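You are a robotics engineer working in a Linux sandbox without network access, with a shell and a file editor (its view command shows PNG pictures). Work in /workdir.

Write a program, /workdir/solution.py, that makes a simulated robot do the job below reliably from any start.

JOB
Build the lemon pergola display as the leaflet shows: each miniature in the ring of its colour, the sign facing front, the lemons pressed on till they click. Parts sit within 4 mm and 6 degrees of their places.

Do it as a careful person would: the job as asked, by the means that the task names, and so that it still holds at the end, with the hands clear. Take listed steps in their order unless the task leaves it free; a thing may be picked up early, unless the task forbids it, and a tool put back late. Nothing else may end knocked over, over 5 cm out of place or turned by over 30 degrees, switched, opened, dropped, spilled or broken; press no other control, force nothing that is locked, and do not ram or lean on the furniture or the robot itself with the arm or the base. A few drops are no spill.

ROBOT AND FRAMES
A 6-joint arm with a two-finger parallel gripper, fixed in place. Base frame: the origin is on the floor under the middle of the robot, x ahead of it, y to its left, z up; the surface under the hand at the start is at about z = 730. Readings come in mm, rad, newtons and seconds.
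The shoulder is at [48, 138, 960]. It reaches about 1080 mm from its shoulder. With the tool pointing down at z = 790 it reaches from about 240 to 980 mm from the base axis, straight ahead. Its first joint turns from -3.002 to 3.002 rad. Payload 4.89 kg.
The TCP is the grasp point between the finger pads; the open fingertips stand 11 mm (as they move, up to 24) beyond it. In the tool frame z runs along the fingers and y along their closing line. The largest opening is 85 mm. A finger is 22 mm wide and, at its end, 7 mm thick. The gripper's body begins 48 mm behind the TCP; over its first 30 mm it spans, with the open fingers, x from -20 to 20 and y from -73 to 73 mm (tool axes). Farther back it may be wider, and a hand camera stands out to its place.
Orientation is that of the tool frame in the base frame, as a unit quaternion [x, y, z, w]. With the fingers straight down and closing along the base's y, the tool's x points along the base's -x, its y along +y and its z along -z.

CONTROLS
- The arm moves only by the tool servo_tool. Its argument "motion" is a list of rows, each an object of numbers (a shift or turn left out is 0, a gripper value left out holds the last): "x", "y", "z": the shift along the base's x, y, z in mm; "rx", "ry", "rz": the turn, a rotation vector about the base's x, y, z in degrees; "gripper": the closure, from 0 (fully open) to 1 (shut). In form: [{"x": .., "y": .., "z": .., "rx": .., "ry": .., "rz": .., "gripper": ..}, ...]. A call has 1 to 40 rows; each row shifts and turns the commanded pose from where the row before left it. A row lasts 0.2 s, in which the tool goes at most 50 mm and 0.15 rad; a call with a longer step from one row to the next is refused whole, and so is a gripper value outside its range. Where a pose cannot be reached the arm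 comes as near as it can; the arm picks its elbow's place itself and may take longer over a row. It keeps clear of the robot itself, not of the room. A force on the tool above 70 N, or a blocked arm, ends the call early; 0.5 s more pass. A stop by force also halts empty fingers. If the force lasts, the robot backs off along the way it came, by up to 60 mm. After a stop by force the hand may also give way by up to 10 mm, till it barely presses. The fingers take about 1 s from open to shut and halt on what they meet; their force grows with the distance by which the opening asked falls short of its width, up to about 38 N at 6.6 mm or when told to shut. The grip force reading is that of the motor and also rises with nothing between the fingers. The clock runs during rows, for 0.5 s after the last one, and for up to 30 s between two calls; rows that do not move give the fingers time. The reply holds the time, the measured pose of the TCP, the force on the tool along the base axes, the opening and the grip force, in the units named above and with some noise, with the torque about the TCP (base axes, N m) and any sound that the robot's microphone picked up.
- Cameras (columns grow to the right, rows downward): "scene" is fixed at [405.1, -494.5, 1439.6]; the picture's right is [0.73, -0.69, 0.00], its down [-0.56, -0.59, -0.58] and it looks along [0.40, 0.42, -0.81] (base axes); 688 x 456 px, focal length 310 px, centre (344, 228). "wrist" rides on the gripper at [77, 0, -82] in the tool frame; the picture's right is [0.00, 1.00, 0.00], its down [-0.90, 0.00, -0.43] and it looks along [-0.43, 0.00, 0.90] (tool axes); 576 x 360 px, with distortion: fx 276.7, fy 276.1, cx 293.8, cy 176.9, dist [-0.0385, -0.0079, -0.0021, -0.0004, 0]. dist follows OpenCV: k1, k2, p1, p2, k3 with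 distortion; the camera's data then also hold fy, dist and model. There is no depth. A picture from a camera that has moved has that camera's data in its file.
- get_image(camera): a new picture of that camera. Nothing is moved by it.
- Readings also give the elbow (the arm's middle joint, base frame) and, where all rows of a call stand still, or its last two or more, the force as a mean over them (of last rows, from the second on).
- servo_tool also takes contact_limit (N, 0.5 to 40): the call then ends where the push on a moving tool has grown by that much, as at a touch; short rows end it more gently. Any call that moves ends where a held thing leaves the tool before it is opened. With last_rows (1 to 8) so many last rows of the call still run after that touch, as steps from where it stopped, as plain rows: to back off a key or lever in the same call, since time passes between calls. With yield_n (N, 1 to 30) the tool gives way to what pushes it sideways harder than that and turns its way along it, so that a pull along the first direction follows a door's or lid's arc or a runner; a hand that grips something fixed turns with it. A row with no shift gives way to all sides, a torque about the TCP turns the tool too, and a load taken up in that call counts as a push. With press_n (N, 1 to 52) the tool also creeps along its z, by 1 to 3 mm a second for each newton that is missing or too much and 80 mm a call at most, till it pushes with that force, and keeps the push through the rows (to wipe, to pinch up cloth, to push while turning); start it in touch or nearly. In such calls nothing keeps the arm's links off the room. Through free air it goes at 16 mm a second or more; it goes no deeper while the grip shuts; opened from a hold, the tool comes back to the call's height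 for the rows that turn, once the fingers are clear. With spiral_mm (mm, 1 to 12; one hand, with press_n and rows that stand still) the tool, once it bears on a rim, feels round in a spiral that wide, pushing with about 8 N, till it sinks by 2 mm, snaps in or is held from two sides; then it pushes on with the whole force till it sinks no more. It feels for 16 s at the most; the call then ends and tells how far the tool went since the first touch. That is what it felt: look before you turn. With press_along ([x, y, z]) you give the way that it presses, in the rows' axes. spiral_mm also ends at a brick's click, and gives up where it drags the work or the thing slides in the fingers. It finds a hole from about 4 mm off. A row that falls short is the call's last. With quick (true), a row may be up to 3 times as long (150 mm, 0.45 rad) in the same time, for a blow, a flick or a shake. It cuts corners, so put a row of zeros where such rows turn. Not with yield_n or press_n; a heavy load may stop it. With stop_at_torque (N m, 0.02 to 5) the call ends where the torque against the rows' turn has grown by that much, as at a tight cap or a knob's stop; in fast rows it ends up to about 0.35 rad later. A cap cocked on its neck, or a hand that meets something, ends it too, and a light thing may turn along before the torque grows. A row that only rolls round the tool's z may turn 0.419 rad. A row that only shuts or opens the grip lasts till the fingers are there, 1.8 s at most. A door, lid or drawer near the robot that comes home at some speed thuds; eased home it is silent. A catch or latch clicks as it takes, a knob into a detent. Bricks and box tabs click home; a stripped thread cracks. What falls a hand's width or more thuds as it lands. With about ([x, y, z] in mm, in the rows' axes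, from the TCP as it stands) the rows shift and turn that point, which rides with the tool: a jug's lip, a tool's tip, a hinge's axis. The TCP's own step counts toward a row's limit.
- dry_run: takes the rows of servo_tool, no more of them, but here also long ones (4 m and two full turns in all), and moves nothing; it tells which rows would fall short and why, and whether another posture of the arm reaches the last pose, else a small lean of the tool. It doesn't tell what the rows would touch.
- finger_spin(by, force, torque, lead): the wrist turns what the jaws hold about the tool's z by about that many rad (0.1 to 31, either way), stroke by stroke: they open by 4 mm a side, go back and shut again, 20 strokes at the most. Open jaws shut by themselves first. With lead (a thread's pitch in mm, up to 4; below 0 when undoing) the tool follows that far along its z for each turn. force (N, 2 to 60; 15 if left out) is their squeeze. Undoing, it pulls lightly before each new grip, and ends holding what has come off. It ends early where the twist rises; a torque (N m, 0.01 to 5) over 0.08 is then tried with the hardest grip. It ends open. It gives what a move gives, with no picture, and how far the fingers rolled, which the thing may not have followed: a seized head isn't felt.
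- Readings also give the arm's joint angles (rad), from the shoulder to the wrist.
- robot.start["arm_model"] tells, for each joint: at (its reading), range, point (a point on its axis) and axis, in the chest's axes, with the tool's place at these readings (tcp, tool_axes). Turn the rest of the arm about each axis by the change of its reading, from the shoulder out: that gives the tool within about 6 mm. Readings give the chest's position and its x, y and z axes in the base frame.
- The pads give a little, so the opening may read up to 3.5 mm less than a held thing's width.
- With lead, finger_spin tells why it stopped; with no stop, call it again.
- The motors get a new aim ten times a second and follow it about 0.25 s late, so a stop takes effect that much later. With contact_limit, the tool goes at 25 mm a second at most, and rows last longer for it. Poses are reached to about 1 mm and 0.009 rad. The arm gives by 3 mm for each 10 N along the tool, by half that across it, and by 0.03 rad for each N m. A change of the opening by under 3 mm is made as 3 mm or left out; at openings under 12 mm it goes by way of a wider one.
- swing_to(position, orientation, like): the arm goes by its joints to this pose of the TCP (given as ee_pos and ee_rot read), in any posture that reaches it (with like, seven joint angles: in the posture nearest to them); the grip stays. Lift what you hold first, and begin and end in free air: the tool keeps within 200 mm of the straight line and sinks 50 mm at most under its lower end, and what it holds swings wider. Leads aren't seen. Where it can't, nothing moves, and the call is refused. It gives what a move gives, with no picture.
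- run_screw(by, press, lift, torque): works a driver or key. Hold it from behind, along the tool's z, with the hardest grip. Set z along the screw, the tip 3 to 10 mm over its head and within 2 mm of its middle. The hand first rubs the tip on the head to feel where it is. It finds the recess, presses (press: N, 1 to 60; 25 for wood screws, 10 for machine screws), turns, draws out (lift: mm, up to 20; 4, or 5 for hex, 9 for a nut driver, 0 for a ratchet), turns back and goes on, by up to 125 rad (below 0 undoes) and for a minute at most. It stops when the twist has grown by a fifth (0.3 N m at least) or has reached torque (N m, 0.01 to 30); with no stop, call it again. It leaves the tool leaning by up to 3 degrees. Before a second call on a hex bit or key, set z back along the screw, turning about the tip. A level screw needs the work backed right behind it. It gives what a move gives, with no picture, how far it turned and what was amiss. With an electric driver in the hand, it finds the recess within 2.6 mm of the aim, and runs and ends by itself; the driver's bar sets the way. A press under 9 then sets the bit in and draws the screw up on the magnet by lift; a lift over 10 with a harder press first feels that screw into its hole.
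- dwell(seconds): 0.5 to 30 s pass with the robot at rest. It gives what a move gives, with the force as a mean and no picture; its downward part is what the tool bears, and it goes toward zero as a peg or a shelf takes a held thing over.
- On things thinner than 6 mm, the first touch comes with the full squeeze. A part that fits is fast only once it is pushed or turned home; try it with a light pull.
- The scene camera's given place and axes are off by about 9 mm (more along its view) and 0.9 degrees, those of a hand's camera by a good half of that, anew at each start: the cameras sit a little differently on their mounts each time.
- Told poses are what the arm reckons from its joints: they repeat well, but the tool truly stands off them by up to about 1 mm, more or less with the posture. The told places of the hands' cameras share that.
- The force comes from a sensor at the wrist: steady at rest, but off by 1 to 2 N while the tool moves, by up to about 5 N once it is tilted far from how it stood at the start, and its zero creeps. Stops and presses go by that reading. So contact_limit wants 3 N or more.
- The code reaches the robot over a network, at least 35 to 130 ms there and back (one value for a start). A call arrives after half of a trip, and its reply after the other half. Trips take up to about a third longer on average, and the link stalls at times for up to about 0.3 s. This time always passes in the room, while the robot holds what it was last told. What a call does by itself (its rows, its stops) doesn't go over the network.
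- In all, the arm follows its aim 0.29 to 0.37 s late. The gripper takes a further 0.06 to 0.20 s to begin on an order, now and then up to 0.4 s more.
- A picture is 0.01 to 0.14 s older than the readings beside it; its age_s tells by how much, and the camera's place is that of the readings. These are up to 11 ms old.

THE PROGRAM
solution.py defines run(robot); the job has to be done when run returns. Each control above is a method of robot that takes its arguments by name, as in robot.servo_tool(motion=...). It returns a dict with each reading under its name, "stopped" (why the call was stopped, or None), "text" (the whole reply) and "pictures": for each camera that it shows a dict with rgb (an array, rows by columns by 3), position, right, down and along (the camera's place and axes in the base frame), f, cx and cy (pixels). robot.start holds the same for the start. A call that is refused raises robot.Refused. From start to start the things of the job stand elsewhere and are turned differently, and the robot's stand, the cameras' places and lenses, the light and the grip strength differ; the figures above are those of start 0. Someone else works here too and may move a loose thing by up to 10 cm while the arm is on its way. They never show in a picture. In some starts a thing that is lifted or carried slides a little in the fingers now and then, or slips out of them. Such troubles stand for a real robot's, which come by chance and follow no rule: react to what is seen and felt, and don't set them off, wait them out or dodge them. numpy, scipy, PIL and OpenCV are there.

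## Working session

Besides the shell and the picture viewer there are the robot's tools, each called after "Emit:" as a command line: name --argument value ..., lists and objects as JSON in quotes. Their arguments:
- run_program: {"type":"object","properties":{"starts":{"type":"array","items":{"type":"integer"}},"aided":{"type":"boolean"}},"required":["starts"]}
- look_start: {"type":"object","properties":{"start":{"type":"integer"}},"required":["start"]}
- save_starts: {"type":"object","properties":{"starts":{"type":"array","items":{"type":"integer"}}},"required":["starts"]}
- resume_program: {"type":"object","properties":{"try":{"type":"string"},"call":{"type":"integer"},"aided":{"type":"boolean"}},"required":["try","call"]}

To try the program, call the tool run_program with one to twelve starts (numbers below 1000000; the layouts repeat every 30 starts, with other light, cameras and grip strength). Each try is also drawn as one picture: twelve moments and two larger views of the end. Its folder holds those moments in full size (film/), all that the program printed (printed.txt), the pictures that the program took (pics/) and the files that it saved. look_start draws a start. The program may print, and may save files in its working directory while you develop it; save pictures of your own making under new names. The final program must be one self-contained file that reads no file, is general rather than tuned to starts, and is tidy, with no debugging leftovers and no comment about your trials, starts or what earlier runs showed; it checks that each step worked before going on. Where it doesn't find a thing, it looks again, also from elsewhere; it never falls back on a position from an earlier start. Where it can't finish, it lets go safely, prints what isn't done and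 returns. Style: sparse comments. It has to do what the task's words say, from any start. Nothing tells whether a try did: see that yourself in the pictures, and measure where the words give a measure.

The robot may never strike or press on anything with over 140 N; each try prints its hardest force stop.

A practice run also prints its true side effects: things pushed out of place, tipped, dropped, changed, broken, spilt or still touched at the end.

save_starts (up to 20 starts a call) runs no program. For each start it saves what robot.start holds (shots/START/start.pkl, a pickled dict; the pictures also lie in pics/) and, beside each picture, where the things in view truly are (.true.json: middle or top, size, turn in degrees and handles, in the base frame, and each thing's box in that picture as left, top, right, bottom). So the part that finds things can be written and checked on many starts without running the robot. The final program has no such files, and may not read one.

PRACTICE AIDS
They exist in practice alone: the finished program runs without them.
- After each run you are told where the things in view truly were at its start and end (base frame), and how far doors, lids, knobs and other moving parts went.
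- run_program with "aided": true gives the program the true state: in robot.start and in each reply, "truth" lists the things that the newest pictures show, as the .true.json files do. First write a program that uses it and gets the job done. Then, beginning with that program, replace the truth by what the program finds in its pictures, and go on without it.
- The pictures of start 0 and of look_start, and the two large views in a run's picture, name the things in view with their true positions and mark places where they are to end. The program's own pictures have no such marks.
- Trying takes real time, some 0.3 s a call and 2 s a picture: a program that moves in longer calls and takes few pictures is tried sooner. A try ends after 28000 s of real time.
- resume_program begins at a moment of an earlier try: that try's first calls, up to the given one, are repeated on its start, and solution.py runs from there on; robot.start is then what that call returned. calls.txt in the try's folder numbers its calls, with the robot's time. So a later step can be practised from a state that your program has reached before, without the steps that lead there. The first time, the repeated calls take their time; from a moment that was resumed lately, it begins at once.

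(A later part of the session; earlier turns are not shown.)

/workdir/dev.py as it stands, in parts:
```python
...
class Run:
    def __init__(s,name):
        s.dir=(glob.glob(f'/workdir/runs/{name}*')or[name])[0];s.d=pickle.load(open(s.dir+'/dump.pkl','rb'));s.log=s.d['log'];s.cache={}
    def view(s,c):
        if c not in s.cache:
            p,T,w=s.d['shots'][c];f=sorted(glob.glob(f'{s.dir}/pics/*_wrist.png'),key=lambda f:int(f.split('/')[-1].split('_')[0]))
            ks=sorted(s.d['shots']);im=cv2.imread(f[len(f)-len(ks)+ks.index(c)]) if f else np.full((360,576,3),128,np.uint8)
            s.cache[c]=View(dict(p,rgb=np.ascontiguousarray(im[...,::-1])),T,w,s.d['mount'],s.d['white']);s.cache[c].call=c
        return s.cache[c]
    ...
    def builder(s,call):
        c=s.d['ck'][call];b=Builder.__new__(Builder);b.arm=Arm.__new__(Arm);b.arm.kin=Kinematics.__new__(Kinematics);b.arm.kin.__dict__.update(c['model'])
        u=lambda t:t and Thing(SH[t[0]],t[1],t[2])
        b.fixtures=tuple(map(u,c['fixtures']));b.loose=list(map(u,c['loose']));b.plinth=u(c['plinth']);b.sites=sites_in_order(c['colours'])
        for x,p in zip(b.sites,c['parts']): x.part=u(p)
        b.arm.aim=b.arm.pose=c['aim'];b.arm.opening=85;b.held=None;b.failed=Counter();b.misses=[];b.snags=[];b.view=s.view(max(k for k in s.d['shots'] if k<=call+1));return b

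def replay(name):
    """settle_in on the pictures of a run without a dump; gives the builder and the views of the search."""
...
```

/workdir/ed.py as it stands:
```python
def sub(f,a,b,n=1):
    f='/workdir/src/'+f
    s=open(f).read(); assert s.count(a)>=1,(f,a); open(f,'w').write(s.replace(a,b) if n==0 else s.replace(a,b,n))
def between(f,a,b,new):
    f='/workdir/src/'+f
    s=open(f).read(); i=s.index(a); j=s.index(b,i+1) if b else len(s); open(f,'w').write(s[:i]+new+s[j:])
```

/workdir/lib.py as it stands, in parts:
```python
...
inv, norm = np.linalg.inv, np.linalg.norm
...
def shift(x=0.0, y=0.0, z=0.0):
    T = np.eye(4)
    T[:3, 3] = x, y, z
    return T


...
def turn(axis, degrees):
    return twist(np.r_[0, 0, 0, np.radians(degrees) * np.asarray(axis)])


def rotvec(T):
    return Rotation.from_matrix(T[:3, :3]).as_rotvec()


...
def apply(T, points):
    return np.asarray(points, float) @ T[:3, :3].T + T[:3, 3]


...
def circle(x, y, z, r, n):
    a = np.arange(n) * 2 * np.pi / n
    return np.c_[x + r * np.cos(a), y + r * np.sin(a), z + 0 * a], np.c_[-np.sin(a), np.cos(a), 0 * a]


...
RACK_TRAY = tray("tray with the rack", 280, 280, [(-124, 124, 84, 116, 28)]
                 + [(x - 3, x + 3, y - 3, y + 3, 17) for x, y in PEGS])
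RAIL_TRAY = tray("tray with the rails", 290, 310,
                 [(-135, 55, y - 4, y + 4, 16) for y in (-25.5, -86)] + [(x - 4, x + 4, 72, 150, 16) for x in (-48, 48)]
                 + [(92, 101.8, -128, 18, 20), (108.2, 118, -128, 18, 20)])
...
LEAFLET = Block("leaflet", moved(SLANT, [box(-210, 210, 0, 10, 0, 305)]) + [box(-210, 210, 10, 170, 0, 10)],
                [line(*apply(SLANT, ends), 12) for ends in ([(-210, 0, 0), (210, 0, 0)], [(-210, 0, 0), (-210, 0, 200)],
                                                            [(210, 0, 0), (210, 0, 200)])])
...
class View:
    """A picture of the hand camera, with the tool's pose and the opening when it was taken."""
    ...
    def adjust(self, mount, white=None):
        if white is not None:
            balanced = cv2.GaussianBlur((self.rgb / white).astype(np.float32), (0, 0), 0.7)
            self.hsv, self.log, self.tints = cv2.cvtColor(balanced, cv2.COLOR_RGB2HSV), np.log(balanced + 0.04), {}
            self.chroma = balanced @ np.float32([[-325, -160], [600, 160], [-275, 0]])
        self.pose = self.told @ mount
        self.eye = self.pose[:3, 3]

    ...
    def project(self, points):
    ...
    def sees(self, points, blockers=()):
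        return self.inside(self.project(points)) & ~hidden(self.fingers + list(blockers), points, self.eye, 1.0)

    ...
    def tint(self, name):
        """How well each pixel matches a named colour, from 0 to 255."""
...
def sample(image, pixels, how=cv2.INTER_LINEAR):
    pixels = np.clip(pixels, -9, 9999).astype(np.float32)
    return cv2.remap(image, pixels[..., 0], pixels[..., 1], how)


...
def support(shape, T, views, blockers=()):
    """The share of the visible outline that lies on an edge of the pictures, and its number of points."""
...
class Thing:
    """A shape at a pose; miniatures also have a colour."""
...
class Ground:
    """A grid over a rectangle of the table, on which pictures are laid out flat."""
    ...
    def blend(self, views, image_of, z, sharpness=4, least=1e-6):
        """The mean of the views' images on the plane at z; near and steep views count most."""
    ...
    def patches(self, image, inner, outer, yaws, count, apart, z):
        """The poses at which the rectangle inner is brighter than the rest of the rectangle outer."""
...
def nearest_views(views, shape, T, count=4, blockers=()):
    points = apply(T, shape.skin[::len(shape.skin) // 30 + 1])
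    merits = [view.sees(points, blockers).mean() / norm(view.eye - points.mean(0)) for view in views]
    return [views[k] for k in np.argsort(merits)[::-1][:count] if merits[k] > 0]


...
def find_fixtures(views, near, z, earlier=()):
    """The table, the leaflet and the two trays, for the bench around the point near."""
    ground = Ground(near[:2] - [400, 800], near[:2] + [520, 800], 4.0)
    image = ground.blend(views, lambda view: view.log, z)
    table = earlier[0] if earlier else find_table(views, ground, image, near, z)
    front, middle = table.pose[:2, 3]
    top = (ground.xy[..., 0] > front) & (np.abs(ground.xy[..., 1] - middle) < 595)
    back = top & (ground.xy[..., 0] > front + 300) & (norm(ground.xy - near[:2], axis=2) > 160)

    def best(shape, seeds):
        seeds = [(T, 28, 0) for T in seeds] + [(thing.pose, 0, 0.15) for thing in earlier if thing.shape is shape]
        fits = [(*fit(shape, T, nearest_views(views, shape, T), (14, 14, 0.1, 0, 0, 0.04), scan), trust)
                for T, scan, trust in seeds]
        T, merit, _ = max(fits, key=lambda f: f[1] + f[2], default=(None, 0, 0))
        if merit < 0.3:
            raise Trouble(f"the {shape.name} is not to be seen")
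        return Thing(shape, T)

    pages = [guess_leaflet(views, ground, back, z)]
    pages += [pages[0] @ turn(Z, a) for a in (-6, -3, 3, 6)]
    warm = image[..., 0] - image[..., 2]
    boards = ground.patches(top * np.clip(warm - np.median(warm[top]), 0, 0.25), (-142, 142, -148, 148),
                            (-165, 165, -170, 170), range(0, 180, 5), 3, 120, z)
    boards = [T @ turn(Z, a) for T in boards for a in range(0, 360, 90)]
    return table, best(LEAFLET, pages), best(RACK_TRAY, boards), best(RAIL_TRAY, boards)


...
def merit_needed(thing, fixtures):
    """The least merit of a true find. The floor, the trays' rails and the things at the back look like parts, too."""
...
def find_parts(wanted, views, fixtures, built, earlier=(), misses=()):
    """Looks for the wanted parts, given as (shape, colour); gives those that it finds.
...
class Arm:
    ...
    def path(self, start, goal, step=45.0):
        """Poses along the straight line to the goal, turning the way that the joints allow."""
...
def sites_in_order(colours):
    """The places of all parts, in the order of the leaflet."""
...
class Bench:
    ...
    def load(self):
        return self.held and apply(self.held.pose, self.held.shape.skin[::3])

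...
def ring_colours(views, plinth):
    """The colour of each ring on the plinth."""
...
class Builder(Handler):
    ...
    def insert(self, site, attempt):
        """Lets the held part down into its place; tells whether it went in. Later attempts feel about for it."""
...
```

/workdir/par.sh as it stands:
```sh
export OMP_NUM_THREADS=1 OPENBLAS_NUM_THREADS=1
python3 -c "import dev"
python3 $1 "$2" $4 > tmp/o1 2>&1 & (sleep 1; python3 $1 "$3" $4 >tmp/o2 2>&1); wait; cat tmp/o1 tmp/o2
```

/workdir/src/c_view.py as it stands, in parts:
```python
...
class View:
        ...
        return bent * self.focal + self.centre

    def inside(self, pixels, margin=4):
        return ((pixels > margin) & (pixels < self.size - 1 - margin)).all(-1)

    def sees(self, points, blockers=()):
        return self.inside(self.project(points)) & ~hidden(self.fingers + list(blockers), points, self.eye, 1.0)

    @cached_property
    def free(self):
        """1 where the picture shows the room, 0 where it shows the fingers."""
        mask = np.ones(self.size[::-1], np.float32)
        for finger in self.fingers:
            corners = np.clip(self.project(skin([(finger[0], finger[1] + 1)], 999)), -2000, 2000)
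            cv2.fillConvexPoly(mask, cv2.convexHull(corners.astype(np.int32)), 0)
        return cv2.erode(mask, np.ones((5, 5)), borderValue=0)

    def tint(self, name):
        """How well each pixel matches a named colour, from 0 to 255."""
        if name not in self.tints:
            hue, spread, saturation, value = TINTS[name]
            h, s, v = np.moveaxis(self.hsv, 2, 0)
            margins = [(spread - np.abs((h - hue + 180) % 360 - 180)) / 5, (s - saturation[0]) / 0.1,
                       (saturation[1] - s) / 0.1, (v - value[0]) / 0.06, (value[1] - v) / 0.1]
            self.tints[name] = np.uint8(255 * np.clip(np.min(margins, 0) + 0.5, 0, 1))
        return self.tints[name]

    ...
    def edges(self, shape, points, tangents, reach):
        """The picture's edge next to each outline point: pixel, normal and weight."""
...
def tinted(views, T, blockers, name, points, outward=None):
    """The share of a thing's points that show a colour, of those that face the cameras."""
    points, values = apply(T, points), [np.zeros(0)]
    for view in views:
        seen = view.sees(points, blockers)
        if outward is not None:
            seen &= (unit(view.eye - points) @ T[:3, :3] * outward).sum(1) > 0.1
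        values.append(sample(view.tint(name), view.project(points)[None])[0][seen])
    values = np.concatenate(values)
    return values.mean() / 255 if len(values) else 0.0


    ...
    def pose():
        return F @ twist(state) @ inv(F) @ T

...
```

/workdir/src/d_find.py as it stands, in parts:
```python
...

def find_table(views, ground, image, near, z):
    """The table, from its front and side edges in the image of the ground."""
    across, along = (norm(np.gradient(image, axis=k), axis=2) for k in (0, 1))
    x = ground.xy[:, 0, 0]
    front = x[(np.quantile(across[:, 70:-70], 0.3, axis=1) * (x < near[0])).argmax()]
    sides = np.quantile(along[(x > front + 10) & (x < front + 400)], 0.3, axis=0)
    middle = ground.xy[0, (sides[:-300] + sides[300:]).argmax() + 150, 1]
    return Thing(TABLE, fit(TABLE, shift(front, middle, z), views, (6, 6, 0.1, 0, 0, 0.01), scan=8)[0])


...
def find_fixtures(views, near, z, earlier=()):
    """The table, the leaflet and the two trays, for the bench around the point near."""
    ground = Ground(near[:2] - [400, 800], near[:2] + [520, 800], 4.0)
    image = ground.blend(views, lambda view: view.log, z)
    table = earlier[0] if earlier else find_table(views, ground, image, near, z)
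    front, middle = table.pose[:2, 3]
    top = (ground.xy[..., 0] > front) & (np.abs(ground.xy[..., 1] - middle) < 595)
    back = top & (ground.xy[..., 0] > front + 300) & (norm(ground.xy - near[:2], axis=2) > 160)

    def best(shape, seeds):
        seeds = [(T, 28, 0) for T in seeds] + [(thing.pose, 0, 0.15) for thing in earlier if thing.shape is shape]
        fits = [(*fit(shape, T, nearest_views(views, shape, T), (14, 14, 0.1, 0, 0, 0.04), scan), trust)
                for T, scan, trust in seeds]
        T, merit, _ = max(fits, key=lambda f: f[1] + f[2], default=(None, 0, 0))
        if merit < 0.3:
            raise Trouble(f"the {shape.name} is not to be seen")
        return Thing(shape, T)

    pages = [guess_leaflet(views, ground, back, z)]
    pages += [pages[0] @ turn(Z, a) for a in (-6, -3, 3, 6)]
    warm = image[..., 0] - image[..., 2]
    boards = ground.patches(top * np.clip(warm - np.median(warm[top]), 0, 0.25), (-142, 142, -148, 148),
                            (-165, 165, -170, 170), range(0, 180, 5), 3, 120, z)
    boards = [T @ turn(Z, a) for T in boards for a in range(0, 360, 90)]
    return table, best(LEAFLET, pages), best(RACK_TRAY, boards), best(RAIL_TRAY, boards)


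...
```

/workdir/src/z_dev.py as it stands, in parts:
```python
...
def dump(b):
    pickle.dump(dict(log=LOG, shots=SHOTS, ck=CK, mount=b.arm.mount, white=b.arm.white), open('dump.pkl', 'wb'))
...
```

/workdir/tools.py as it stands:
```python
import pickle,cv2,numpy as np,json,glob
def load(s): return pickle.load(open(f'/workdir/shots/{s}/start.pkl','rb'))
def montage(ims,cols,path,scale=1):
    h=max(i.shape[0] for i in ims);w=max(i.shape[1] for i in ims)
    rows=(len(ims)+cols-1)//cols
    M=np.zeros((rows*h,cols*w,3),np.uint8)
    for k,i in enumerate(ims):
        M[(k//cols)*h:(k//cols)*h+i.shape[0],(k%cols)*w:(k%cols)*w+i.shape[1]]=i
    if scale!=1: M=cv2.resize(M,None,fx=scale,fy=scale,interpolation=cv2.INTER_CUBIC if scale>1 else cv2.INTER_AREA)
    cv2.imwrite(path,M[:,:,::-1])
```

```bash
cd /workdir; cat > t100.py <<'E'
import glob,cv2,numpy as np
def st(f):
    im=cv2.imread(f)[:230];return (im.max(2)>=252).mean(),(im[...,1]>=252).mean(),np.median(im),np.quantile(im.max(2),.9)
S={}
for d in glob.glob('shots/*'):
    S[int(d[6:])]=st(d+'/pics/000_wrist.png')
o=sorted(S,key=lambda s:-S[s][0]);print('bright',[(s,round(S[s][0],2),round(S[s][1],2)) for s in o[:14]])
o2=sorted(S,key=lambda s:S[s][3]);print('dark',[(s,S[s][2],S[s][3]) for s in o2[:8]])
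R={}
for d in sorted(glob.glob('runs/*')):
    f=sorted(glob.glob(d+'/pics/*_wrist.png'),key=lambda f:int(f.split('/')[-1].split('_')[0]))
    if len(f)>20: R[d[5:]]=(st(f[0]),np.array([st(x) for x in f[1:15]]))
o3=sorted(R,key=lambda s:-R[s][1][:,0].max());print([(s,round(R[s][0][0],2),round(R[s][1][:,0].max(),2),round(R[s][1][:,1].max(),2)) for s in o3[:10]])
o3=sorted(R,key=lambda s:R[s][1][:,3].min());print([(s,R[s][0][3],R[s][1][:,3].min()) for s in o3[:6]])
ims=[]
for s in o[:12]+o2[:4]:
    im=cv2.resize(cv2.imread(f'shots/{s}/pics/000_wrist.png'),None,fx=.5,fy=.5,interpolation=cv2.INTER_AREA);cv2.putText(im,str(s),(5,18),0,.55,(255,0,255),2);ims.append(im)
cv2.imwrite('tmp/a.png',np.vstack([np.hstack(ims[k:k+4]) for k in range(0,16,4)]))
E
python3 t100.py | sed 's/np.float64//g'
```

```text
bright [(228, (0.37), (0.25)), (5, (0.29), (0.13)), (209, (0.21), (0.07)), (256, (0.21), (0.11)), (115, (0.2), (0.12)), (287, (0.17), (0.12)), (248, (0.16), (0.08)), (281, (0.16), (0.09)), (222, (0.14), (0.02)), (257, (0.14), (0.08)), (6, (0.11), (0.07)), (206, (0.1), (0.05)), (273, (0.09), (0.04)), (212, (0.09), (0.02))]
dark [(289, (70.0), (136.0)), (236, (78.0), (147.0)), (270, (80.0), (151.0)), (202, (93.0), (156.0)), (224, (77.0), (160.0)), (298, (93.0), (161.0)), (262, (87.0), (164.0)), (259, (110.0), (166.0))]
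[('073_start115', (0.2), (0.66), (0.39)), ('072_start80', (0.0), (0.4), (0.27)), ('071_start73', (0.14), (0.4), (0.2)), ('064_start5', (0.29), (0.39), (0.23)), ('069_start62', (0.15), (0.37), (0.17)), ('070_start67', (0.0), (0.36), (0.23)), ('047_start56', (0.0), (0.36), (0.27)), ('064_start19', (0.34), (0.35), (0.19)), ('072_start81', (0.15), (0.34), (0.31)), ('069_start60', (0.23), (0.33), (0.29))]
[('073_start84', (191.0), (130.0)), ('053_start52', (162.0), (132.0)), ('068_start54', (210.0), (146.0)), ('068_start59', (203.0), (148.0)), ('052_start46', (198.0), (150.0)), ('062_start12', (224.0), (150.0))]
```

View /workdir/tmp/a.png

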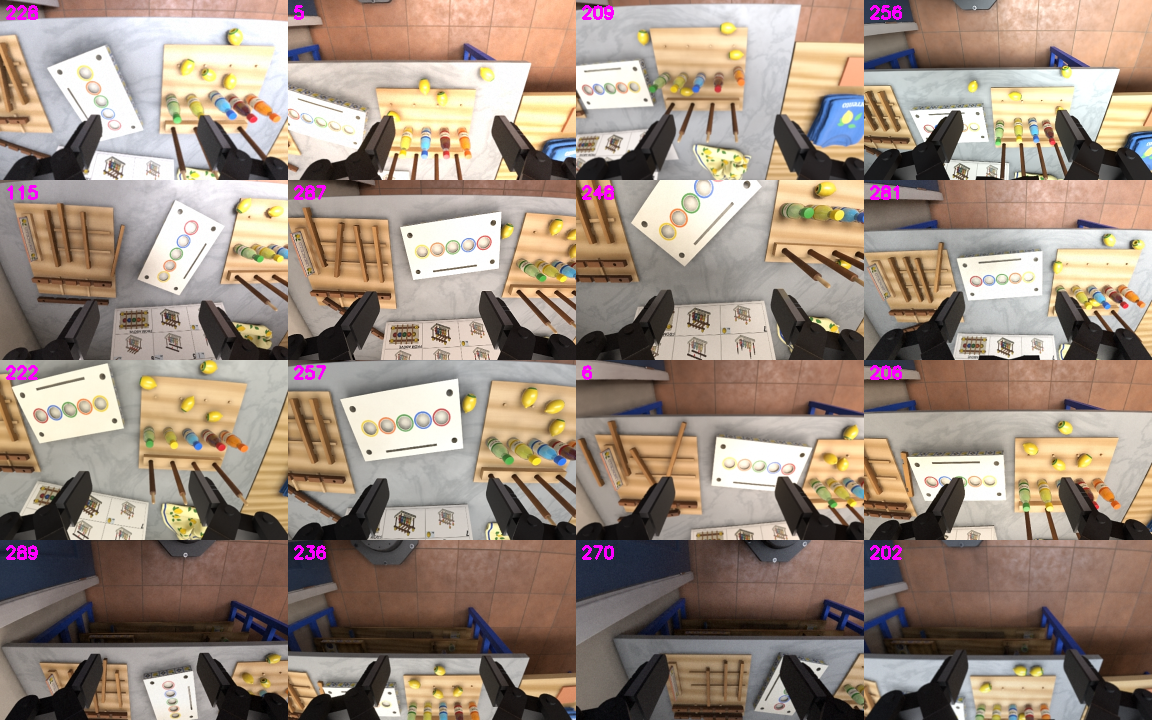

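```bash
cd /workdir && cp -r src src_bak11 && mkdir -p tmp/sv && cat > t101.py <<'E'
# caches the first survey of each start, with what the present code finds
from dev import *
import lib,sys,os
last={}
for d in sorted(glob.glob('runs/*')):
    if len(glob.glob(d+'/pics/*'))>200 and d[5:8]>='047' and d[5:8] not in('048','049','054','057','059','060','062'): last[d.split('start')[1]]=d
for s,d in list(last.items())[int(sys.argv[1])::2]:
    name=d[5:]
    try:
        if os.path.exists(d+'/dump.pkl'):
            r=Run(name);ck=min(r.d['ck']);b=r.builder(ck);views=[r.view(k) for k in sorted(r.d['shots']) if k<=29];mount,white=r.d['mount'],r.d['white']
        else: b,views=replay(name);mount,white=b.arm.mount,b.arm.white
        if len(views)<12: print('skip',name);continue
        V=[(dict(rgb=v.rgb,right=v.told[:3,0],down=v.told[:3,1],along=v.told[:3,2],position=v.told[:3,3],f=v.focal[0],fy=v.focal[1],cx=v.centre[0]+.5,cy=v.centre[1]+.5,dist=v.dist),v.tool,v.opening) for v in views]
        pickle.dump(dict(V=V,mount=mount,white=white,plinth=b.plinth.pose,fix=[t.pose for t in b.fixtures],colours=[x.colour for x in b.sites[:5]]),open(f'tmp/sv/{s}.pkl','wb'))
        m=[support(t.shape,t.pose,nearest_views(views,t.shape,t.pose))[0] for t in b.fixtures[1:]]
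        T=b.fixtures[2].pose;pts=apply(T,[(x,y,8) for x in range(-130,131,20) for y in range(-130,-40,10)]);v=nearest_views(views,RACK_TRAY,T)[0]
        print(s,np.round(white).astype(int),np.array(m),np.quantile(sample(v.rgb,v.project(pts)[None])[0][v.sees(pts)],.8,axis=0).astype(int),end=' | ',flush=True)
    except Exception as e: print('ERR',name,repr(e))
E
time sh par.sh t101.py 0 1
```

```text
Shell command timed out.
Tool interaction exceeded 880.0 seconds.
```

```bash

```

```text
(no output)
```

```bash
cd /workdir; free -m; pgrep -af python | head; ls tmp/sv | wc -l; cat tmp/o1 tmp/o2 | cut -c1-5000
```

```text
               total        used        free      shared  buff/cache   available
Mem:            3984         386        2910          13         934        3597
Swap:              0           0           0
65
28 [216 204 186] [0.91 0.58 0.35] [234 199 151] | 41 [242 226 210] [0.89 0.52 0.52] [236 207 167] | 55 [226 218 196] [0.93 0.59 0.61] [255 228 172] | 30 [247 253 252] [0.85 0.48 0.47] [255 255 226] | 32 [218 218 195] [0.91 0.54 0.57] [253 226 168] | 34 [255 255 251] [0.9  0.56 0.6 ] [228 192 146] | 36 [213 217 213] [0.9  0.56 0.61] [245 221 178] | 43 [254 240 224] [0.91 0.54 0.6 ] [249 213 164] | 37 [188 191 171] [0.94 0.61 0.61] [222 203 158] | 39 [216 210 196] [0.91 0.56 0.61] [224 201 159] | 45 [244 236 214] [0.9  0.58 0.56] [246 210 159] | 48 [232 224 213] [0.9  0.6  0.59] [215 182 140] | 50 [220 212 198] [0.9  0.53 0.5 ] [229 206 169] | 52 [168 158 151] [0.92 0.59 0.64] [224 189 151] | 1 [210 198 184] [0.83 0.5  0.51] [221 193 155] | 24 [224 213 194] [0.85 0.55 0.53] [238 202 155] | 4 [234 235 230] [0.88 0.53 0.59] [209 185 146] | 14 [254 254 253] [0.91 0.57 0.61] [240 209 170] | 9 [250 246 234] [0.91 0.52 0.56] [255 229 181] | 57 [231 227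 214] [0.91 0.58 0.57] [214 188 148] | 59 [204 204 195] [0.87 0.62 0.57] [204 178 142] | 86 [222 220 211] [0.93 0.58 0.53] [233 207 165] | 61 [249 248 239] [0.9  0.59 0.6 ] [245 212 167] | 63 [250 243 226] [0.9  0.57 0.52] [217 184 143] | 65 [206 196 184] [0.91 0.57 0.56] [242 206 165] | 67 [253 244 222] [0.92 0.58 0.6 ] [255 255 207] | 69 [246 232 212] [0.93 0.58 0.64] [226 185 137] | 71 [244 232 216] [0.84 0.52 0.55] [242 206 165] | 73 [255 255 240] [0.91 0.53 0.59] [255 242 183] | 75 [205 207 199] [0.88 0.47 0.47] [246 230 188] | 77 [172 168 154] [0.93 0.55 0.59] [195 181 141] | 79 [234 222 200] [0.9  0.59 0.54] [222 187 139] | 81 [255 255 255] [0.9  0.55 0.54] [255 235 197] | 29 [246 242 228] [0.86 0.58 0.53] [206 178 139] | 47 [250 229 209] [0.9  0.55 0.58] [243 197 148] | 56 [254 254 240] [0.9  0.51 0.49] [255 239 194] | 31 [210 207 198] [0.9  0.59 0.58] [198 166 128] | 33 [242 235 224] [0.93 0.56 0.51] [242 207 162] | 35 [251 238 217] [0.9  0.57 0.58] [236 193 142] | 40 [207 200 186] [0.92 0.55 0.61] [231 200 161] | 44 [239 240 225] [0.87 0.58 0.62] [232 211 165] | 38 [252 251 233] [0.86 0.57 0.52] [222 187 141] | 42 [191 186 168] [0.87 0.57 0.55] [208 178 135] | 46 [212 202 188] [0.88 0.61 0.57] [215 181 143] | 49 [232 224 201] [0.9  0.6  0.54] [227 192 142] | 51 [220 217 214] [0.92 0.58 0.61] [252 225 195] | 53 [255 254 232] [0.85 0.55 0.48] [228 195 144] | 12 [244 251 244] [0.88 0.56 0.53] [227 200 156] | 27 [211 205 188] [0.93 0.54 0.55] [245 224 177] | 8 [245 240 230] [0.93 0.61 0.57] [222 192 155] | 2 [224 212 192] [0.85 0.56 0.53] [238 202 156] | 54 [172 166 156] [0.9  0.55 0.55] [235 204 162] | 58 [227 224 204] [0.92 0.59 0.57] [235 207 154] | 85 [235 233 229] [0.9  0.54 0.58] [255 235 196] | 60 [254 254 253] [0.85 0.51 0.5 ] [255 224 170] | 62 [238 224 214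] [0.93 0.54 0.59] [255 247 202] | 64 [254 254 243] [0.92 0.58 0.63] [230 198 149] | 66 [253 250 228] [0.9  0.54 0.57] [248 215 163] | 68 [254 254 244] [0.84 0.5  0.44] [226 199 157] | 70 [200 188 170] [0.92 0.56 0.6 ] [202 166 124] | 72 [244 238 222] [0.87 0.49 0.46] [237 201 153] | 74 [244 242 241] [0.92 0.56 0.61] [223 194 160] | 76 [197 198 190] [0.89 0.59 0.57] [242 222 182] | 78 [241 238 224] [0.93 0.57 0.59] [246 228 182] | 80 [255 254 240] [0.91 0.58 0.52] [255 233 178] | 
```

```bash
cd /workdir && sed -i 's/^    name=d\[5:\]$/    name=d[5:]\n    if os.path.exists(f"tmp\/sv\/{s}.pkl"): continue/' t101.py && timeout 500 sh par.sh t101.py 0 1; ls tmp/sv | wc -l
```

```text
83 [201 204 200] [0.81 0.53 0.44] [193 173 143] | 116 [222 216 206] [0.92 0.6  0.54] [230 197 157] | 87 [196 190 174] [0.9  0.54 0.54] [247 229 183] | 89 [202 200 191] [0.92 0.62 0.59] [210 184 149] | 82 [242 232 221] [0.91 0.59 0.62] [232 197 160] | 115 [238 224 210] [0.93 0.32 0.62] [174 135  98] | 84 [152 160 154] [0.93 0.57 0.56] [198 189 158] | 88 [235 230 206] [0.91 0.58 0.56] [232 192 140] | 73
```

```bash
cd /workdir && cp lib.py tmp/lib_old.py && python3 - <<'E'
from ed import *
sub('src/c_view.py','''            balanced = cv2.GaussianBlur((self.rgb / white).astype(np.float32), (0, 0), 0.7)
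''','''            balanced = (self.rgb / white).astype(np.float32)
            # An overexposed channel is at least as bright as the others.
            balanced = cv2.GaussianBlur(np.where(self.rgb > 250, balanced.max(2, keepdims=True), balanced), (0, 0), 0.7)
''')
sub('src/d_find.py','''    warm = image[..., 0] - image[..., 2]
    boards = ground.patches(top * np.clip(warm - np.median(warm[top]), 0, 0.25), (-142, 142, -148, 148),
                            (-165, 165, -170, 170), range(0, 180, 5), 3, 120, z)
    boards = [T @ turn(Z, a) for T in boards for a in range(0, 360, 90)]
    return table, best(LEAFLET, pages), best(RACK_TRAY, boards), best(RAIL_TRAY, boards)
''','''    # Overexposed wood has only a little of its warmth left.
    warm = ground.blend(views, lambda view: np.log((view.smooth[..., 0] + 5) / (view.smooth[..., 2] + 5)), z)
    boards = [T @ turn(Z, a) for most in (0.25, 0.08)
              for T in ground.patches(top * np.clip(warm - np.median(warm[top]), most - 0.2, most),
                                      (-142, 142, -148, 148), (-165, 165, -170, 170), range(0, 180, 5), 3, 120, z)
              for a in range(0, 360, 90)]
    rails = best(RAIL_TRAY, boards)
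    rack = best(RACK_TRAY, [T for T in boards if norm((T - rails.pose)[:2, 3]) > 250])
    return table, best(LEAFLET, pages), rack, rails
''')
E
cat >> dev.py <<'E'

def cached(s,gain=1.0,L=_lib,slope=False):
    """The cached survey of a start; with gain, brighter (with slope: only towards the rack tray's front)."""
    d=pickle.load(open(f'/workdir/tmp/sv/{s}.pkl','rb'));views=[]
    if s=='115': d['fix'][2]=shift(582,277,730)@turn(Z,-89.2)
    white=d['white'] if slope else np.minimum(d['white']*gain,255)
    for p,T,w in d['V']:
        g=gain
        if slope and gain!=1:
            u,v=np.meshgrid(np.arange(576),np.arange(360));ray=((u-p['cx'])/p['f'])[...,None]*p['right']+((v-p['cy'])/p['f'])[...,None]*p['down']+p['along']
            P=p['position']+ray*((740-p['position'][2])/np.minimum(ray[...,2:],-.05));c=apply(d['fix'][2],(0,-120,0))
            g=1+(gain-1)*np.exp(-((P-c)[...,:2]**2).sum(2,keepdims=True)/2/220**2)
        views.append(L.View(dict(p,rgb=np.clip(p['rgb']*g,0,255).astype(np.uint8)),T,w,d['mount'],white))
    return d,views
def gain_for(s,level):
    d,views=cached(s);T=d['fix'][2];pts=apply(T,[(x,y,8) for x in range(-130,131,20) for y in range(-130,-40,10)]);v=nearest_views(views,RACK_TRAY,T)[0]
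    return level/np.quantile(sample(v.rgb,v.project(pts)[None])[0][v.sees(pts)],.8,axis=0)[2]
E
cat > t102.py <<'E'
# seeds for the trays under glare, by several measures of warmth
from dev import *
import sys,os
S=sorted(f[:-4] for f in os.listdir('tmp/sv'))
print('115 level',1/gain_for('115',1))
res={}
for s in (['115']+S[int(sys.argv[1])::8]):
  g1=gain_for(s,1)
  for level,slope in ((0,0),(235,1),(255,1),(235,0)):
    d,views=cached(s,max(1,g1*level),slope=slope);near=d['plinth'][:3,3];z=730
    ground=Ground(near[:2]-[400,800],near[:2]+[520,800],4.0);front,middle=d['fix'][0][:2,3]
    top=(ground.xy[...,0]>front)&(np.abs(ground.xy[...,1]-middle)<595)
    image=ground.blend(views,lambda v:v.log,z);W=dict(bal=image[...,0]-image[...,2],raw=ground.blend(views,lambda v:np.log((v.smooth[...,0]+5)/(v.smooth[...,2]+5)),z))
    for key,lo,hi in (('bal',0,.25),('raw',0,.25),('raw',0,.15),('raw',-.05,.1),('raw',-.05,.15)):
        w=W[key];B=ground.patches(top*(np.clip(w-np.median(w[top]),lo,hi)-lo),(-142,142,-148,148),(-165,165,-170,170),range(0,180,5),3,120,z)
        res.setdefault((level,slope,key,lo,hi),[]).append([min(norm((T-F)[:2,3]) for T in B) for F in d['fix'][2:]])
for k,v in res.items(): v=np.array(v).round().astype(int);print(k,v[:,0],v[:,1])
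E
timeout 550 sh par.sh t102.py 1 5
```

```text
115 level 245.99999999999997
(0, 0, 'bal', 0, 0.25) [98 98  2  4  5  5  6  5  6  4] [18 18 17 20 17 20 14 18 16 17]
(0, 0, 'raw', 0, 0.25) [98 98  2  4  5  5  6  5  6  4] [18 18 17 20 17 20 14 18 16 17]
(0, 0, 'raw', 0, 0.15) [6 6 2 4 5 5 6 5 6 4] [18 18 17 20 17 20 18 18 16 17]
(0, 0, 'raw', -0.05, 0.1) [3 3 2 4 3 5 4 1 2 4] [19 19 17 20 17 20 18 18 16 17]
(0, 0, 'raw', -0.05, 0.15) [3 3 2 4 3 5 4 1 2 4] [18 18 17 20 17 20 18 18 16 17]
(235, 1, 'bal', 0, 0.25) [98 98 52  4  5  9 38  5  6  4] [18 18 17 20 17 20 14 18 16 17]
(235, 1, 'raw', 0, 0.25) [98 98  2  4  5  9 38  5  6  4] [18 18 17 20 17 20 14 18 16 17]
(235, 1, 'raw', 0, 0.15) [ 6  6  2  4  5  9 38  5  6  4] [18 18 17 20 17 20 18 18 16 17]
(235, 1, 'raw', -0.05, 0.1) [ 3  3  2  4  3  5 46  5  6  4] [19 19 17 20 17 20 18 18 16 17]
(235, 1, 'raw', -0.05, 0.15) [ 3  3  2  4  5  9 46  5  6  4] [18 18 17 20 17 20 18 18 16 17]
(255, 1, 'bal', 0, 0.25) [ 98  98  56  56 101   9  38  53   6   4] [18 18 17 20 17 20 14 18 16 17]
(255, 1, 'raw', 0, 0.25) [ 98  98  56  56 101   9  38  53   6   4] [18 18 17 20 17 20 14 18 16 17]
(255, 1, 'raw', 0, 0.15) [98 98 56  4  5  9 38 49  6  4] [18 18 17 20 17 20 18 18 16 17]
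(255, 1, 'raw', -0.05, 0.1) [ 3  3  2  4  5  9 50 49  6  8] [19 19 17 20 17 20 18 18 16 17]
(255, 1, 'raw', -0.05, 0.15) [ 6  6 56  4  5  9 38 49  6  4] [18 18 17 20 17 20 18 18 16 17]
(235, 0, 'bal', 0, 0.25) [98 98  5  4  5  9 38  5  6  4] [18 18 43 20 17 20 18 30 16 17]
(235, 0, 'raw', 0, 0.25) [98 98  5  4  5  9 38  5  6  4] [18 18 43 20 17 20 18 30 16 17]
(235, 0, 'raw', 0, 0.15) [ 6  6  2  4  5  9 38  5  6  4] [18 18 17 24 17 20 18 18 16 17]
(235, 0, 'raw', -0.05, 0.1) [ 3  3  3  4  5  5 46  5  6  4] [19 19 17 20 17 20 18 18 16 32]
(235, 0, 'raw', -0.05, 0.15) [ 3  3  2  4  5  9 46  5  6  4] [18 18 17 20 17 20 18 18 16 17]
115 level 245.99999999999997
(0, 0, 'bal', 0, 0.25) [98  3  5  5  6  7  6  6  5  2] [18 26 28 16 16 18 17 29 14 24]
(0, 0, 'raw', 0, 0.25) [98  3  5  5  6  7  6  6  5  2] [18 26 28 20 16 18 17 29 14 24]
(0, 0, 'raw', 0, 0.15) [6 3 5 5 5 3 6 6 5 2] [18 30 32 20 16 18 17 29 14 24]
(0, 0, 'raw', -0.05, 0.1) [3 3 5 2 5 3 6 6 1 2] [19 30 32 20 20 34 17 29 18 28]
(0, 0, 'raw', -0.05, 0.15) [3 3 5 5 5 3 6 6 1 2] [18 30 32 20 16 34 17 29 18 28]
(235, 1, 'bal', 0, 0.25) [98  3  5  5  6  7 46 50  5  2] [18 26 28 20 16 18 17 29 14 24]
(235, 1, 'raw', 0, 0.25) [98  3  5  5  6  7 46 50  5  2] [18 26 28 20 16 18 17 29 14 24]
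(235, 1, 'raw', 0, 0.15) [ 6  3  5  5  6  3 46 50  5  2] [18 30 32 20 16 18 17 29 14 24]
(235, 1, 'raw', -0.05, 0.1) [ 3  3  5  2  5  3 46 50  5  2] [19 30 32 20 20 34 17 29 18 28]
(235, 1, 'raw', -0.05, 0.15) [ 3  3  5  5  5  3 46 50  5  2] [18 30 32 20 16 34 17 29 18 28]
(255, 1, 'bal', 0, 0.25) [ 98   3  97   5  45   7  46  54  53 102] [18 26 28 20 16 18 17 29 14 24]
(255, 1, 'raw', 0, 0.25) [ 98   3  97   5  45   7  46  50  53 102] [18 26 28 20 16 18 17 29 14 24]
(255, 1, 'raw', 0, 0.15) [98  3 97  5 45  7 46 50 49  2] [18 30 32 20 16 18 17 29 14 24]
(255, 1, 'raw', -0.05, 0.1) [ 3  3  5  5  5  3 46 50 49  2] [19 30 32 20 20 34 17 29 18 28]
(255, 1, 'raw', -0.05, 0.15) [ 6  3  5  5 45  7 46 50 49  2] [18 30 32 20 16 34 17 29 18 28]
(235, 0, 'bal', 0, 0.25) [98  3  5  5  6  7 46 50  5  2] [18 30 28 20 16 18 17 29 14 24]
(235, 0, 'raw', 0, 0.25) [98  3  5  5  6  7 46 50  5  2] [18 30 28 20 16 18 17 29 14 24]
(235, 0, 'raw', 0, 0.15) [ 6  3  5  5  5  3 46 50  5  2] [18 30 32 20 16 18 17 29 14 24]
(235, 0, 'raw', -0.05, 0.1) [ 3  3  5  5  5  3 46 50  5  2] [19 30 32 20 20 34 17 63 34 28]
(235, 0, 'raw', -0.05, 0.15) [ 3  3  5  5  5  3 46 50  5  2] [18 30 32 20 20 34 17 29 14 28]Traceback (most recent call last):
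  File "<stdin>", line 2, in <module>
  File "/workdir/ed.py", line 3, in sub
    s=open(f).read(); assert s.count(a)>=1,(f,a); open(f,'w').write(s.replace(a,b) if n==0 else s.replace(a,b,n))
      ~~~~^^^
FileNotFoundError: [Errno 2] No such file or directory: '/workdir/src/src/c_view.py'
```

```bash
cd /workdir && python3 - <<'E'
from ed import *
sub('c_view.py','''            balanced = cv2.GaussianBlur((self.rgb / white).astype(np.float32), (0, 0), 0.7)
''','''            balanced = (self.rgb / white).astype(np.float32)
            # An overexposed channel is at least as bright as the others.
            balanced = cv2.GaussianBlur(np.where(self.rgb > 250, balanced.max(2, keepdims=True), balanced), (0, 0), 0.7)
''')
sub('d_find.py','''    warm = image[..., 0] - image[..., 2]
    boards = ground.patches(top * np.clip(warm - np.median(warm[top]), 0, 0.25), (-142, 142, -148, 148),
                            (-165, 165, -170, 170), range(0, 180, 5), 3, 120, z)
    boards = [T @ turn(Z, a) for T in boards for a in range(0, 360, 90)]
    return table, best(LEAFLET, pages), best(RACK_TRAY, boards), best(RAIL_TRAY, boards)
''','''    warm = ground.blend(views, lambda view: np.log((view.smooth[..., 0] + 5) / (view.smooth[..., 2] + 5)), z)
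    boards = ground.patches(top * np.clip(warm - np.median(warm[top]) + 0.05, 0, 0.2), (-142, 142, -148, 148),
                            (-165, 165, -170, 170), range(0, 180, 5), 4, 120, z)
    boards = [T @ turn(Z, a) for T in boards for a in range(0, 360, 90)]
    rails = best(RAIL_TRAY, boards)
    # Posts in the rack make its tray seem to lie further back.
    rack = best(RACK_TRAY, [T @ shift(y=y) for T in boards for y in (0, -45, -90)
                            if norm((T - rails.pose)[:2, 3]) > 250])
    return table, best(LEAFLET, pages), rack, rails
''')
sub('d_find.py','''    image = ground.blend(views, lambda view: view.log, z)
    table = earlier[0] if earlier else find_table(views, ground, image, near, z)
''','''    table = earlier[0] if earlier else find_table(views, ground, near, z)
''')
sub('d_find.py','''def find_table(views, ground, image, near, z):
    """The table, from its front and side edges in the image of the ground."""
''','''def find_table(views, ground, near, z):
    """The table, from its front and side edges."""
    image = ground.blend(views, lambda view: view.log, z)
''')
E
cat > t103.py <<'E'
# fixtures under glare
from dev import *
import sys,os
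S=sorted(f[:-4] for f in os.listdir('tmp/sv'))
for k,s in enumerate(S[int(sys.argv[1])::2]):
  g1=gain_for(s,1)
  for level,slope in ((0,0),[(255,1),(240,0)][k%2]):
    d,views=cached(s,max(1,g1*level),slope=slope);c=d['plinth'][:3,3]-28*Z
    try:
        F=find_fixtures(views,c,c[2]);e=np.array([norm((t.pose-T)[:2,3])+200*norm(rotvec(t.pose@inv(T))) for t,T in zip(F,d['fix'])])
        print(f'\n{s} {level} {slope} {e.round()}' if e.max()>5 else '.',end='',flush=True)
    except Trouble as e: print('\n',s,level,slope,e)
print('done')
E
(timeout 1500 sh par.sh t103.py 0 1 > tmp/t103.out 2>&1 &) ; sleep 540; cat tmp/o1 tmp/o2
```

```text
......
24 0 0 [ 0.  0.  0. 53.].
28 0 0 [   0.    0.    0. 1016.]
28 255 1 [   0.    0.    0. 1016.]........................................................
84 0 0 [0. 0. 0. 8.]
84 240 0 [0. 0. 0. 8.]..
88 0 0 [   0.    0.    0. 1059.]
 88 240 0 the tray with the rails is not to be seen
..done
...
12 240 0 [5. 1. 0. 0.]
2 0 0 [ 0.  0.  0. 53.]
2 255 1 [ 0.  0.  0. 53.].....
 31 240 0 the tray with the rails is not to be seen
......................
54 0 0 [0. 0. 0. 7.]
54 240 0 [1. 0. 0. 7.]..
58 0 0 [ 0.  0.  0. 60.]
58 240 0 [ 1.  0.  0. 60.]................................done
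```

```bash
cd /workdir && python3 - <<'E'
from ed import *
sub('d_find.py','''    warm = ground.blend(views, lambda view: np.log((view.smooth[..., 0] + 5) / (view.smooth[..., 2] + 5)), z)
    boards = ground.patches(top * np.clip(warm - np.median(warm[top]) + 0.05, 0, 0.2), (-142, 142, -148, 148),
                            (-165, 165, -170, 170), range(0, 180, 5), 4, 120, z)
    boards = [T @ turn(Z, a) for T in boards for a in range(0, 360, 90)]
    rails = best(RAIL_TRAY, boards)
    # Posts in the rack make its tray seem to lie further back.
    rack = best(RACK_TRAY, [T @ shift(y=y) for T in boards for y in (0, -45, -90)
                            if norm((T - rails.pose)[:2, 3]) > 250])
''','''    warm = ground.blend(views, lambda view: view.log[..., 0] - view.log[..., 2], z)
    boards = ground.patches(top * np.clip(warm - np.median(warm[top]), 0, 0.25), (-142, 142, -148, 148),
                            (-165, 165, -170, 170), range(0, 180, 5), 3, 120, z)
    # Posts and beams at the back of a tray make it seem to lie further that way.
    boards = [T @ turn(Z, a) @ shift(y=y) for T in boards for a in range(0, 360, 90) for y in (0, -45, -90)]
    rails = best(RAIL_TRAY, boards)
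    rack = best(RACK_TRAY, [T for T in boards if norm((T - rails.pose)[:2, 3]) > 250])
''')
E
sed -i "s|{e.round()}' if|{e.round()} {[round(support(t.shape,T,nearest_views(views,t.shape,T))[0],2) for t,U in zip(F[2:],d[\"fix\"][2:]) for T in (U,t.pose)]}' if|" t103.py
(timeout 1500 sh par.sh t103.py 0 1 > tmp/t103.out 2>&1 &) ; sleep 560; cat tmp/o1 tmp/o2 | sed 's/np.float64//g'
```

```text
........
28 0 0 [ 0.  0.  0. 61.] [(0.58), (0.58), (0.35), (0.56)]
28 255 1 [ 0.  0.  0. 61.] [(0.52), (0.52), (0.35), (0.56)]................................................................done
...
12 240 0 [5. 1. 0. 0.] [(0.43), (0.43), (0.51), (0.51)]....................................................................done
```

```bash
cd /workdir && cat > t104.py <<'E'
# parts under glare, against what the old code finds in the pictures as they are
from dev import *
import sys,os,lib
sys.path.insert(0,'tmp');import lib_old as O
def search(s,g,L,slope=0):
    d,views=cached(s,g,L,slope)
    fx=[L.Thing(sh,T) for sh,T in zip((L.TABLE,L.LEAFLET,L.RACK_TRAY,L.RAIL_TRAY),d['fix'])]
    if L.ring_colours(views[1:5],d['plinth'])!=d['colours']: print('RINGS differ',end=' ')
    return [(str(t),t.middle,t.pose,t.merit-L.merit_needed(t,fx)) for t in L.find_parts([x.kind for x in L.sites_in_order(d['colours'])],views,fx,[L.Thing(L.PLINTH,d['plinth'])])]
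for s in sys.argv[1].split():
    f=f'tmp/ref{s}.pkl'
    if not os.path.exists(f): pickle.dump(search(s,1,O),open(f,'wb'))
    ref=pickle.load(open(f,'rb'));g1=gain_for(s,1)
    for level,slope in eval(sys.argv[2]):
        got=search(s,max(1,g1*level),lib,slope);o=[]
        same=lambda a,b:a[0]==b[0] and norm(a[1]-b[1])<9
        o+=[f'lost {r[0]} {r[1].round()} ({r[3]:.2f})' for r in ref if not any(same(r,t) for t in got)]
        o+=[f'new {t[0]} {t[1].round()} ({t[3]:.2f})' for t in got if not any(same(r,t) for r in ref)]
        o+=[f'weak {t[0]} {t[3]:.2f}' for t in got if t[3]<.08 and any(same(r,t) for r in ref)]
        print(s,level,slope,len(got),'; '.join(o),flush=True)
print('done')
E
(timeout 1500 sh par.sh t104.py "115 30 62 73 77 83" "67 81 85 80 65 79" "((0,0),(250,1),(225,0))" > tmp/t104.out 2>&1 &) ; sleep 560; cat tmp/o1 tmp/o2
```

```text
115 0 0 20 new lemon [451. 343. 753.] (0.06); weak orange miniature 0.05
115 250 1 20 new lemon [451. 343. 753.] (0.05); weak orange miniature 0.05
115 225 0 20 new lemon [451. 343. 753.] (0.06); weak orange miniature 0.05
30 0 0 20 
30 250 1 20 
30 225 0 20 
62 0 0 20 
62 250 1 20 
62 225 0 20 
73 0 0 20 
73 250 1 20 weak orange miniature -0.00
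67 0 0 20 weak rafter 0.06
67 250 1 20 lost rafter [ 765. -342.  755.] (0.06); new rafter [ 745. -335.  757.] (0.05); weak orange miniature 0.02
67 225 0 20 weak rafter 0.05
81 0 0 20 
81 250 1 20 
81 225 0 20 
85 0 0 20 
85 250 1 20 
85 225 0 20 
80 0 0 20 
```

```bash
cd /workdir && sleep 240; cat tmp/o1 tmp/o2 | grep -v "20 $"; cat > t105.py <<'E'
from dev import *
d,views=cached('115')
for name,p in (('lemon',(451,343,760)),('orange',(586,391,838)),('yellow',(587,220,838)),('red',(586,334,838)),('tray',(520,300,738)),('tray',(560,360,738)),('tray',(630,360,738)),('tray',(630,200,738))):
    pts=np.array(p)+circle(0,0,0,5,8)[0]
    for k in (0,11,12,13):
        v=views[k]
        if v.sees(pts).all(): print(name,k,np.median(sample(v.rgb,v.project(pts)[None])[0],0),np.median(sample(v.hsv,v.project(pts)[None])[0],0))
ims=[]
for k in (12,13):
    v=views[k];ims.append(np.hstack([v.rgb,np.dstack([v.tint('orange'),v.tint('yellow'),v.tint('red')])]))
cv2.imwrite('tmp/a.png',np.vstack(ims)[...,::-1])
E
python3 t105.py
```

```text
115 0 0 20 new lemon [451. 343. 753.] (0.06); weak orange miniature 0.05
115 250 1 20 new lemon [451. 343. 753.] (0.05); weak orange miniature 0.05
115 225 0 20 new lemon [451. 343. 753.] (0.06); weak orange miniature 0.05
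73 250 1 20 weak orange miniature -0.00
73 225 0 20 weak orange miniature -0.04
67 0 0 20 weak rafter 0.06
67 250 1 20 lost rafter [ 765. -342.  755.] (0.06); new rafter [ 745. -335.  757.] (0.05); weak orange miniature 0.02
67 225 0 20 weak rafter 0.05
80 250 1 20 weak orange miniature 0.04
80 225 0 20 weak orange miniature 0.00
79 250 1 20 weak orange miniature 0.08
lemon 12 [255. 255. 206.] [60.    0.14  1.14]
lemon 13 [255.  254.5 194. ] [60.    0.19  1.14]
orange 11 [254.5 202.  123.5] [39.26  0.45  1.07]
orange 12 [241.  110.5  40. ] [22.09  0.82  1.02]
orange 13 [255.  181.   91.5] [35.25  0.59  1.07]
yellow 0 [255.  253.5 102. ] [60.    0.58  1.13]
yellow 11 [255.  254.   46.5] [60.    0.8   1.13]
yellow 12 [254.  209.   27.5] [51.52  0.88  1.07]
yellow 13 [241.5 196.5  36.5] [50.46  0.83  1.02]
red 11 [253.5  91.5 104. ] [352.58   0.62   1.07]
red 12 [198.5  50.   57. ] [355.61   0.73   0.83]
red 13 [253.5  61.5  74.5] [353.94   0.74   1.06]
tray 0 [254.5 255.  223.5] [60.    0.07  1.14]
tray 12 [255. 255. 219.] [60.02  0.09  1.14]
tray 13 [254. 255. 229.] [60.    0.04  1.14]
tray 11 [254. 254. 236.] [60.01  0.02  1.14]
tray 12 [255.  249.5 197.5] [60.    0.16  1.11]
tray 13 [254.  253.5 211.5] [60.    0.11  1.13]
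tray 0 [254.  233.5 185. ] [52.93  0.18  1.07]
tray 11 [254. 242. 192.] [59.48  0.16  1.09]
tray 12 [187. 146. 110.] [30.13  0.34  0.78]
tray 0 [254.5 236.  189. ] [55.78  0.16  1.07]
tray 11 [250.5 205.  161.5] [32.23  0.27  1.05]
tray 12 [203.5 164.5 125. ] [32.78  0.3   0.85]
tray 13 [199.  160.5 121. ] [32.85  0.31  0.84]
```

View /workdir/tmp/a.png

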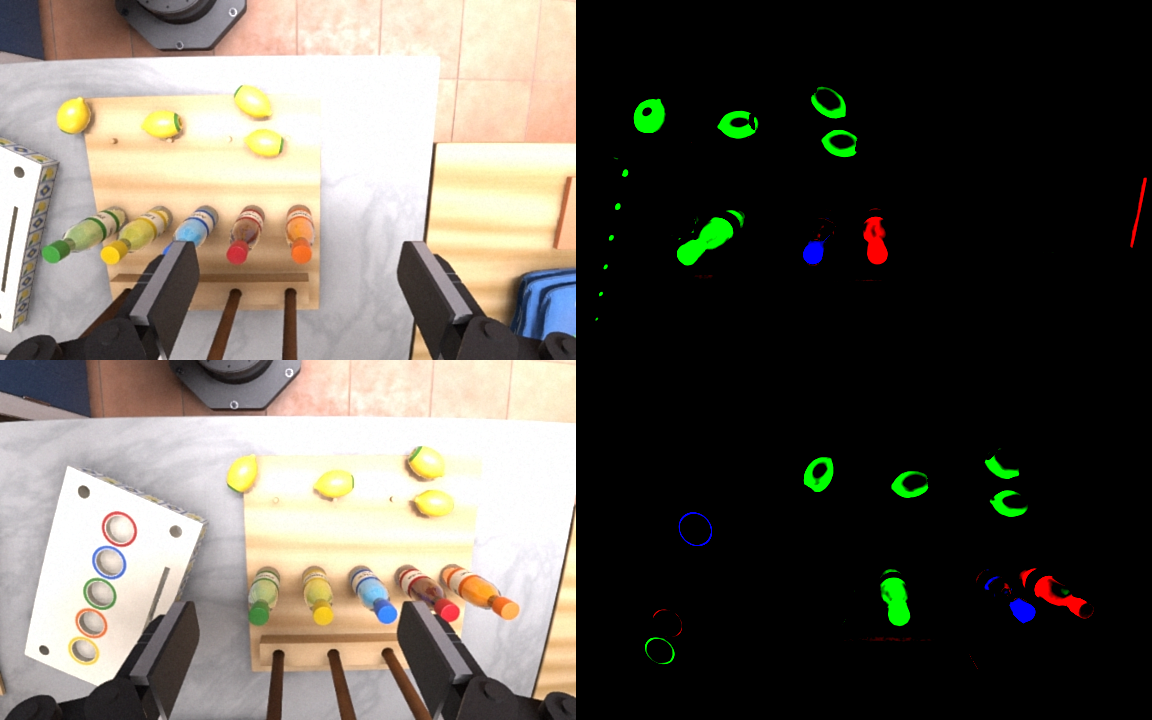

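```bash
cd /workdir && python3 - <<'E'
from ed import *
sub('c_view.py','''            h, s, v = np.moveaxis(self.hsv, 2, 0)
''','''            h, s, v = np.moveaxis(self.hsv, 2, 0)
            if name == "orange":
                # Overexposure turns it yellowish.
                hue = hue + 8 * self.glare
''')
sub('c_view.py','''    def tint(self, name):
''','''    @cached_property
    def glare(self):
        """1 where the picture is overexposed, 0 elsewhere."""
        return cv2.GaussianBlur((self.rgb.max(2) > 250).astype(np.float32), (0, 0), 0.7)

    def tint(self, name):
''')
sub('c_view.py','''    """The share of a thing's points that show a colour, of those that face the cameras."""
    points, values = apply(T, points), [np.zeros(0)]
''','''    """The share of a thing's points that show a colour, of those that face the cameras and are not lost in glare."""
    points, hits, count = apply(T, points), 0.0, 1e-6
''')
sub('c_view.py','''        values.append(sample(view.tint(name), view.project(points)[None])[0][seen])
    values = np.concatenate(values)
    return values.mean() / 255 if len(values) else 0.0
''','''        match, glare = (sample(image, view.project(points)[None])[0][seen] for image in (view.tint(name), view.glare))
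        hits += (match / 255).sum()
        count += (1 - 0.65 * (name in ("yellow", "orange")) * glare * (1 - match / 255)).sum()
    return hits / count
''')
E
(timeout 1500 sh par.sh t104.py "115 73 30 62 77 83" "67 80 79 81 85 65" "((0,0),(255,1),(235,0))" > tmp/t104.out 2>&1 &) ; sleep 570; cat tmp/o1 tmp/o2
```

```text
115 0 0 20 new lemon [451. 343. 753.] (0.41)
115 255 1 20 new lemon [452. 343. 753.] (0.40)
115 235 0 20 new lemon [451. 343. 753.] (0.41)
73 0 0 20 
73 255 1 20 
73 235 0 20 
30 0 0 20 
30 255 1 20 
30 235 0 20 
62 0 0 20 
62 255 1 20 
62 235 0 20 
77 0 0 20 
77 255 1 20 
77 235 0 20 
83 250 1 20 
83 225 0 20 
done
67 0 0 20 weak rafter 0.06
67 255 1 20 lost rafter [ 765. -342.  755.] (0.06); new rafter [ 745. -335.  757.] (0.05)
67 235 0 20 weak rafter 0.08
80 0 0 20 
80 255 1 20 
80 235 0 20 
79 0 0 20 
79 255 1 20 
79 235 0 20 lost sign [ 655. -584.  759.] (0.40); new sign [ 855. -410.  738.] (0.15)
81 0 0 20 
81 255 1 20 
79 225 0 20 lost sign [ 655. -584.  759.] (0.40); lost orange miniature [703. 284. 789.] (0.31); new sign [ 837. -482.  766.] (0.14); new orange miniature [ 576. -557.  760.] (-0.05)
done
```

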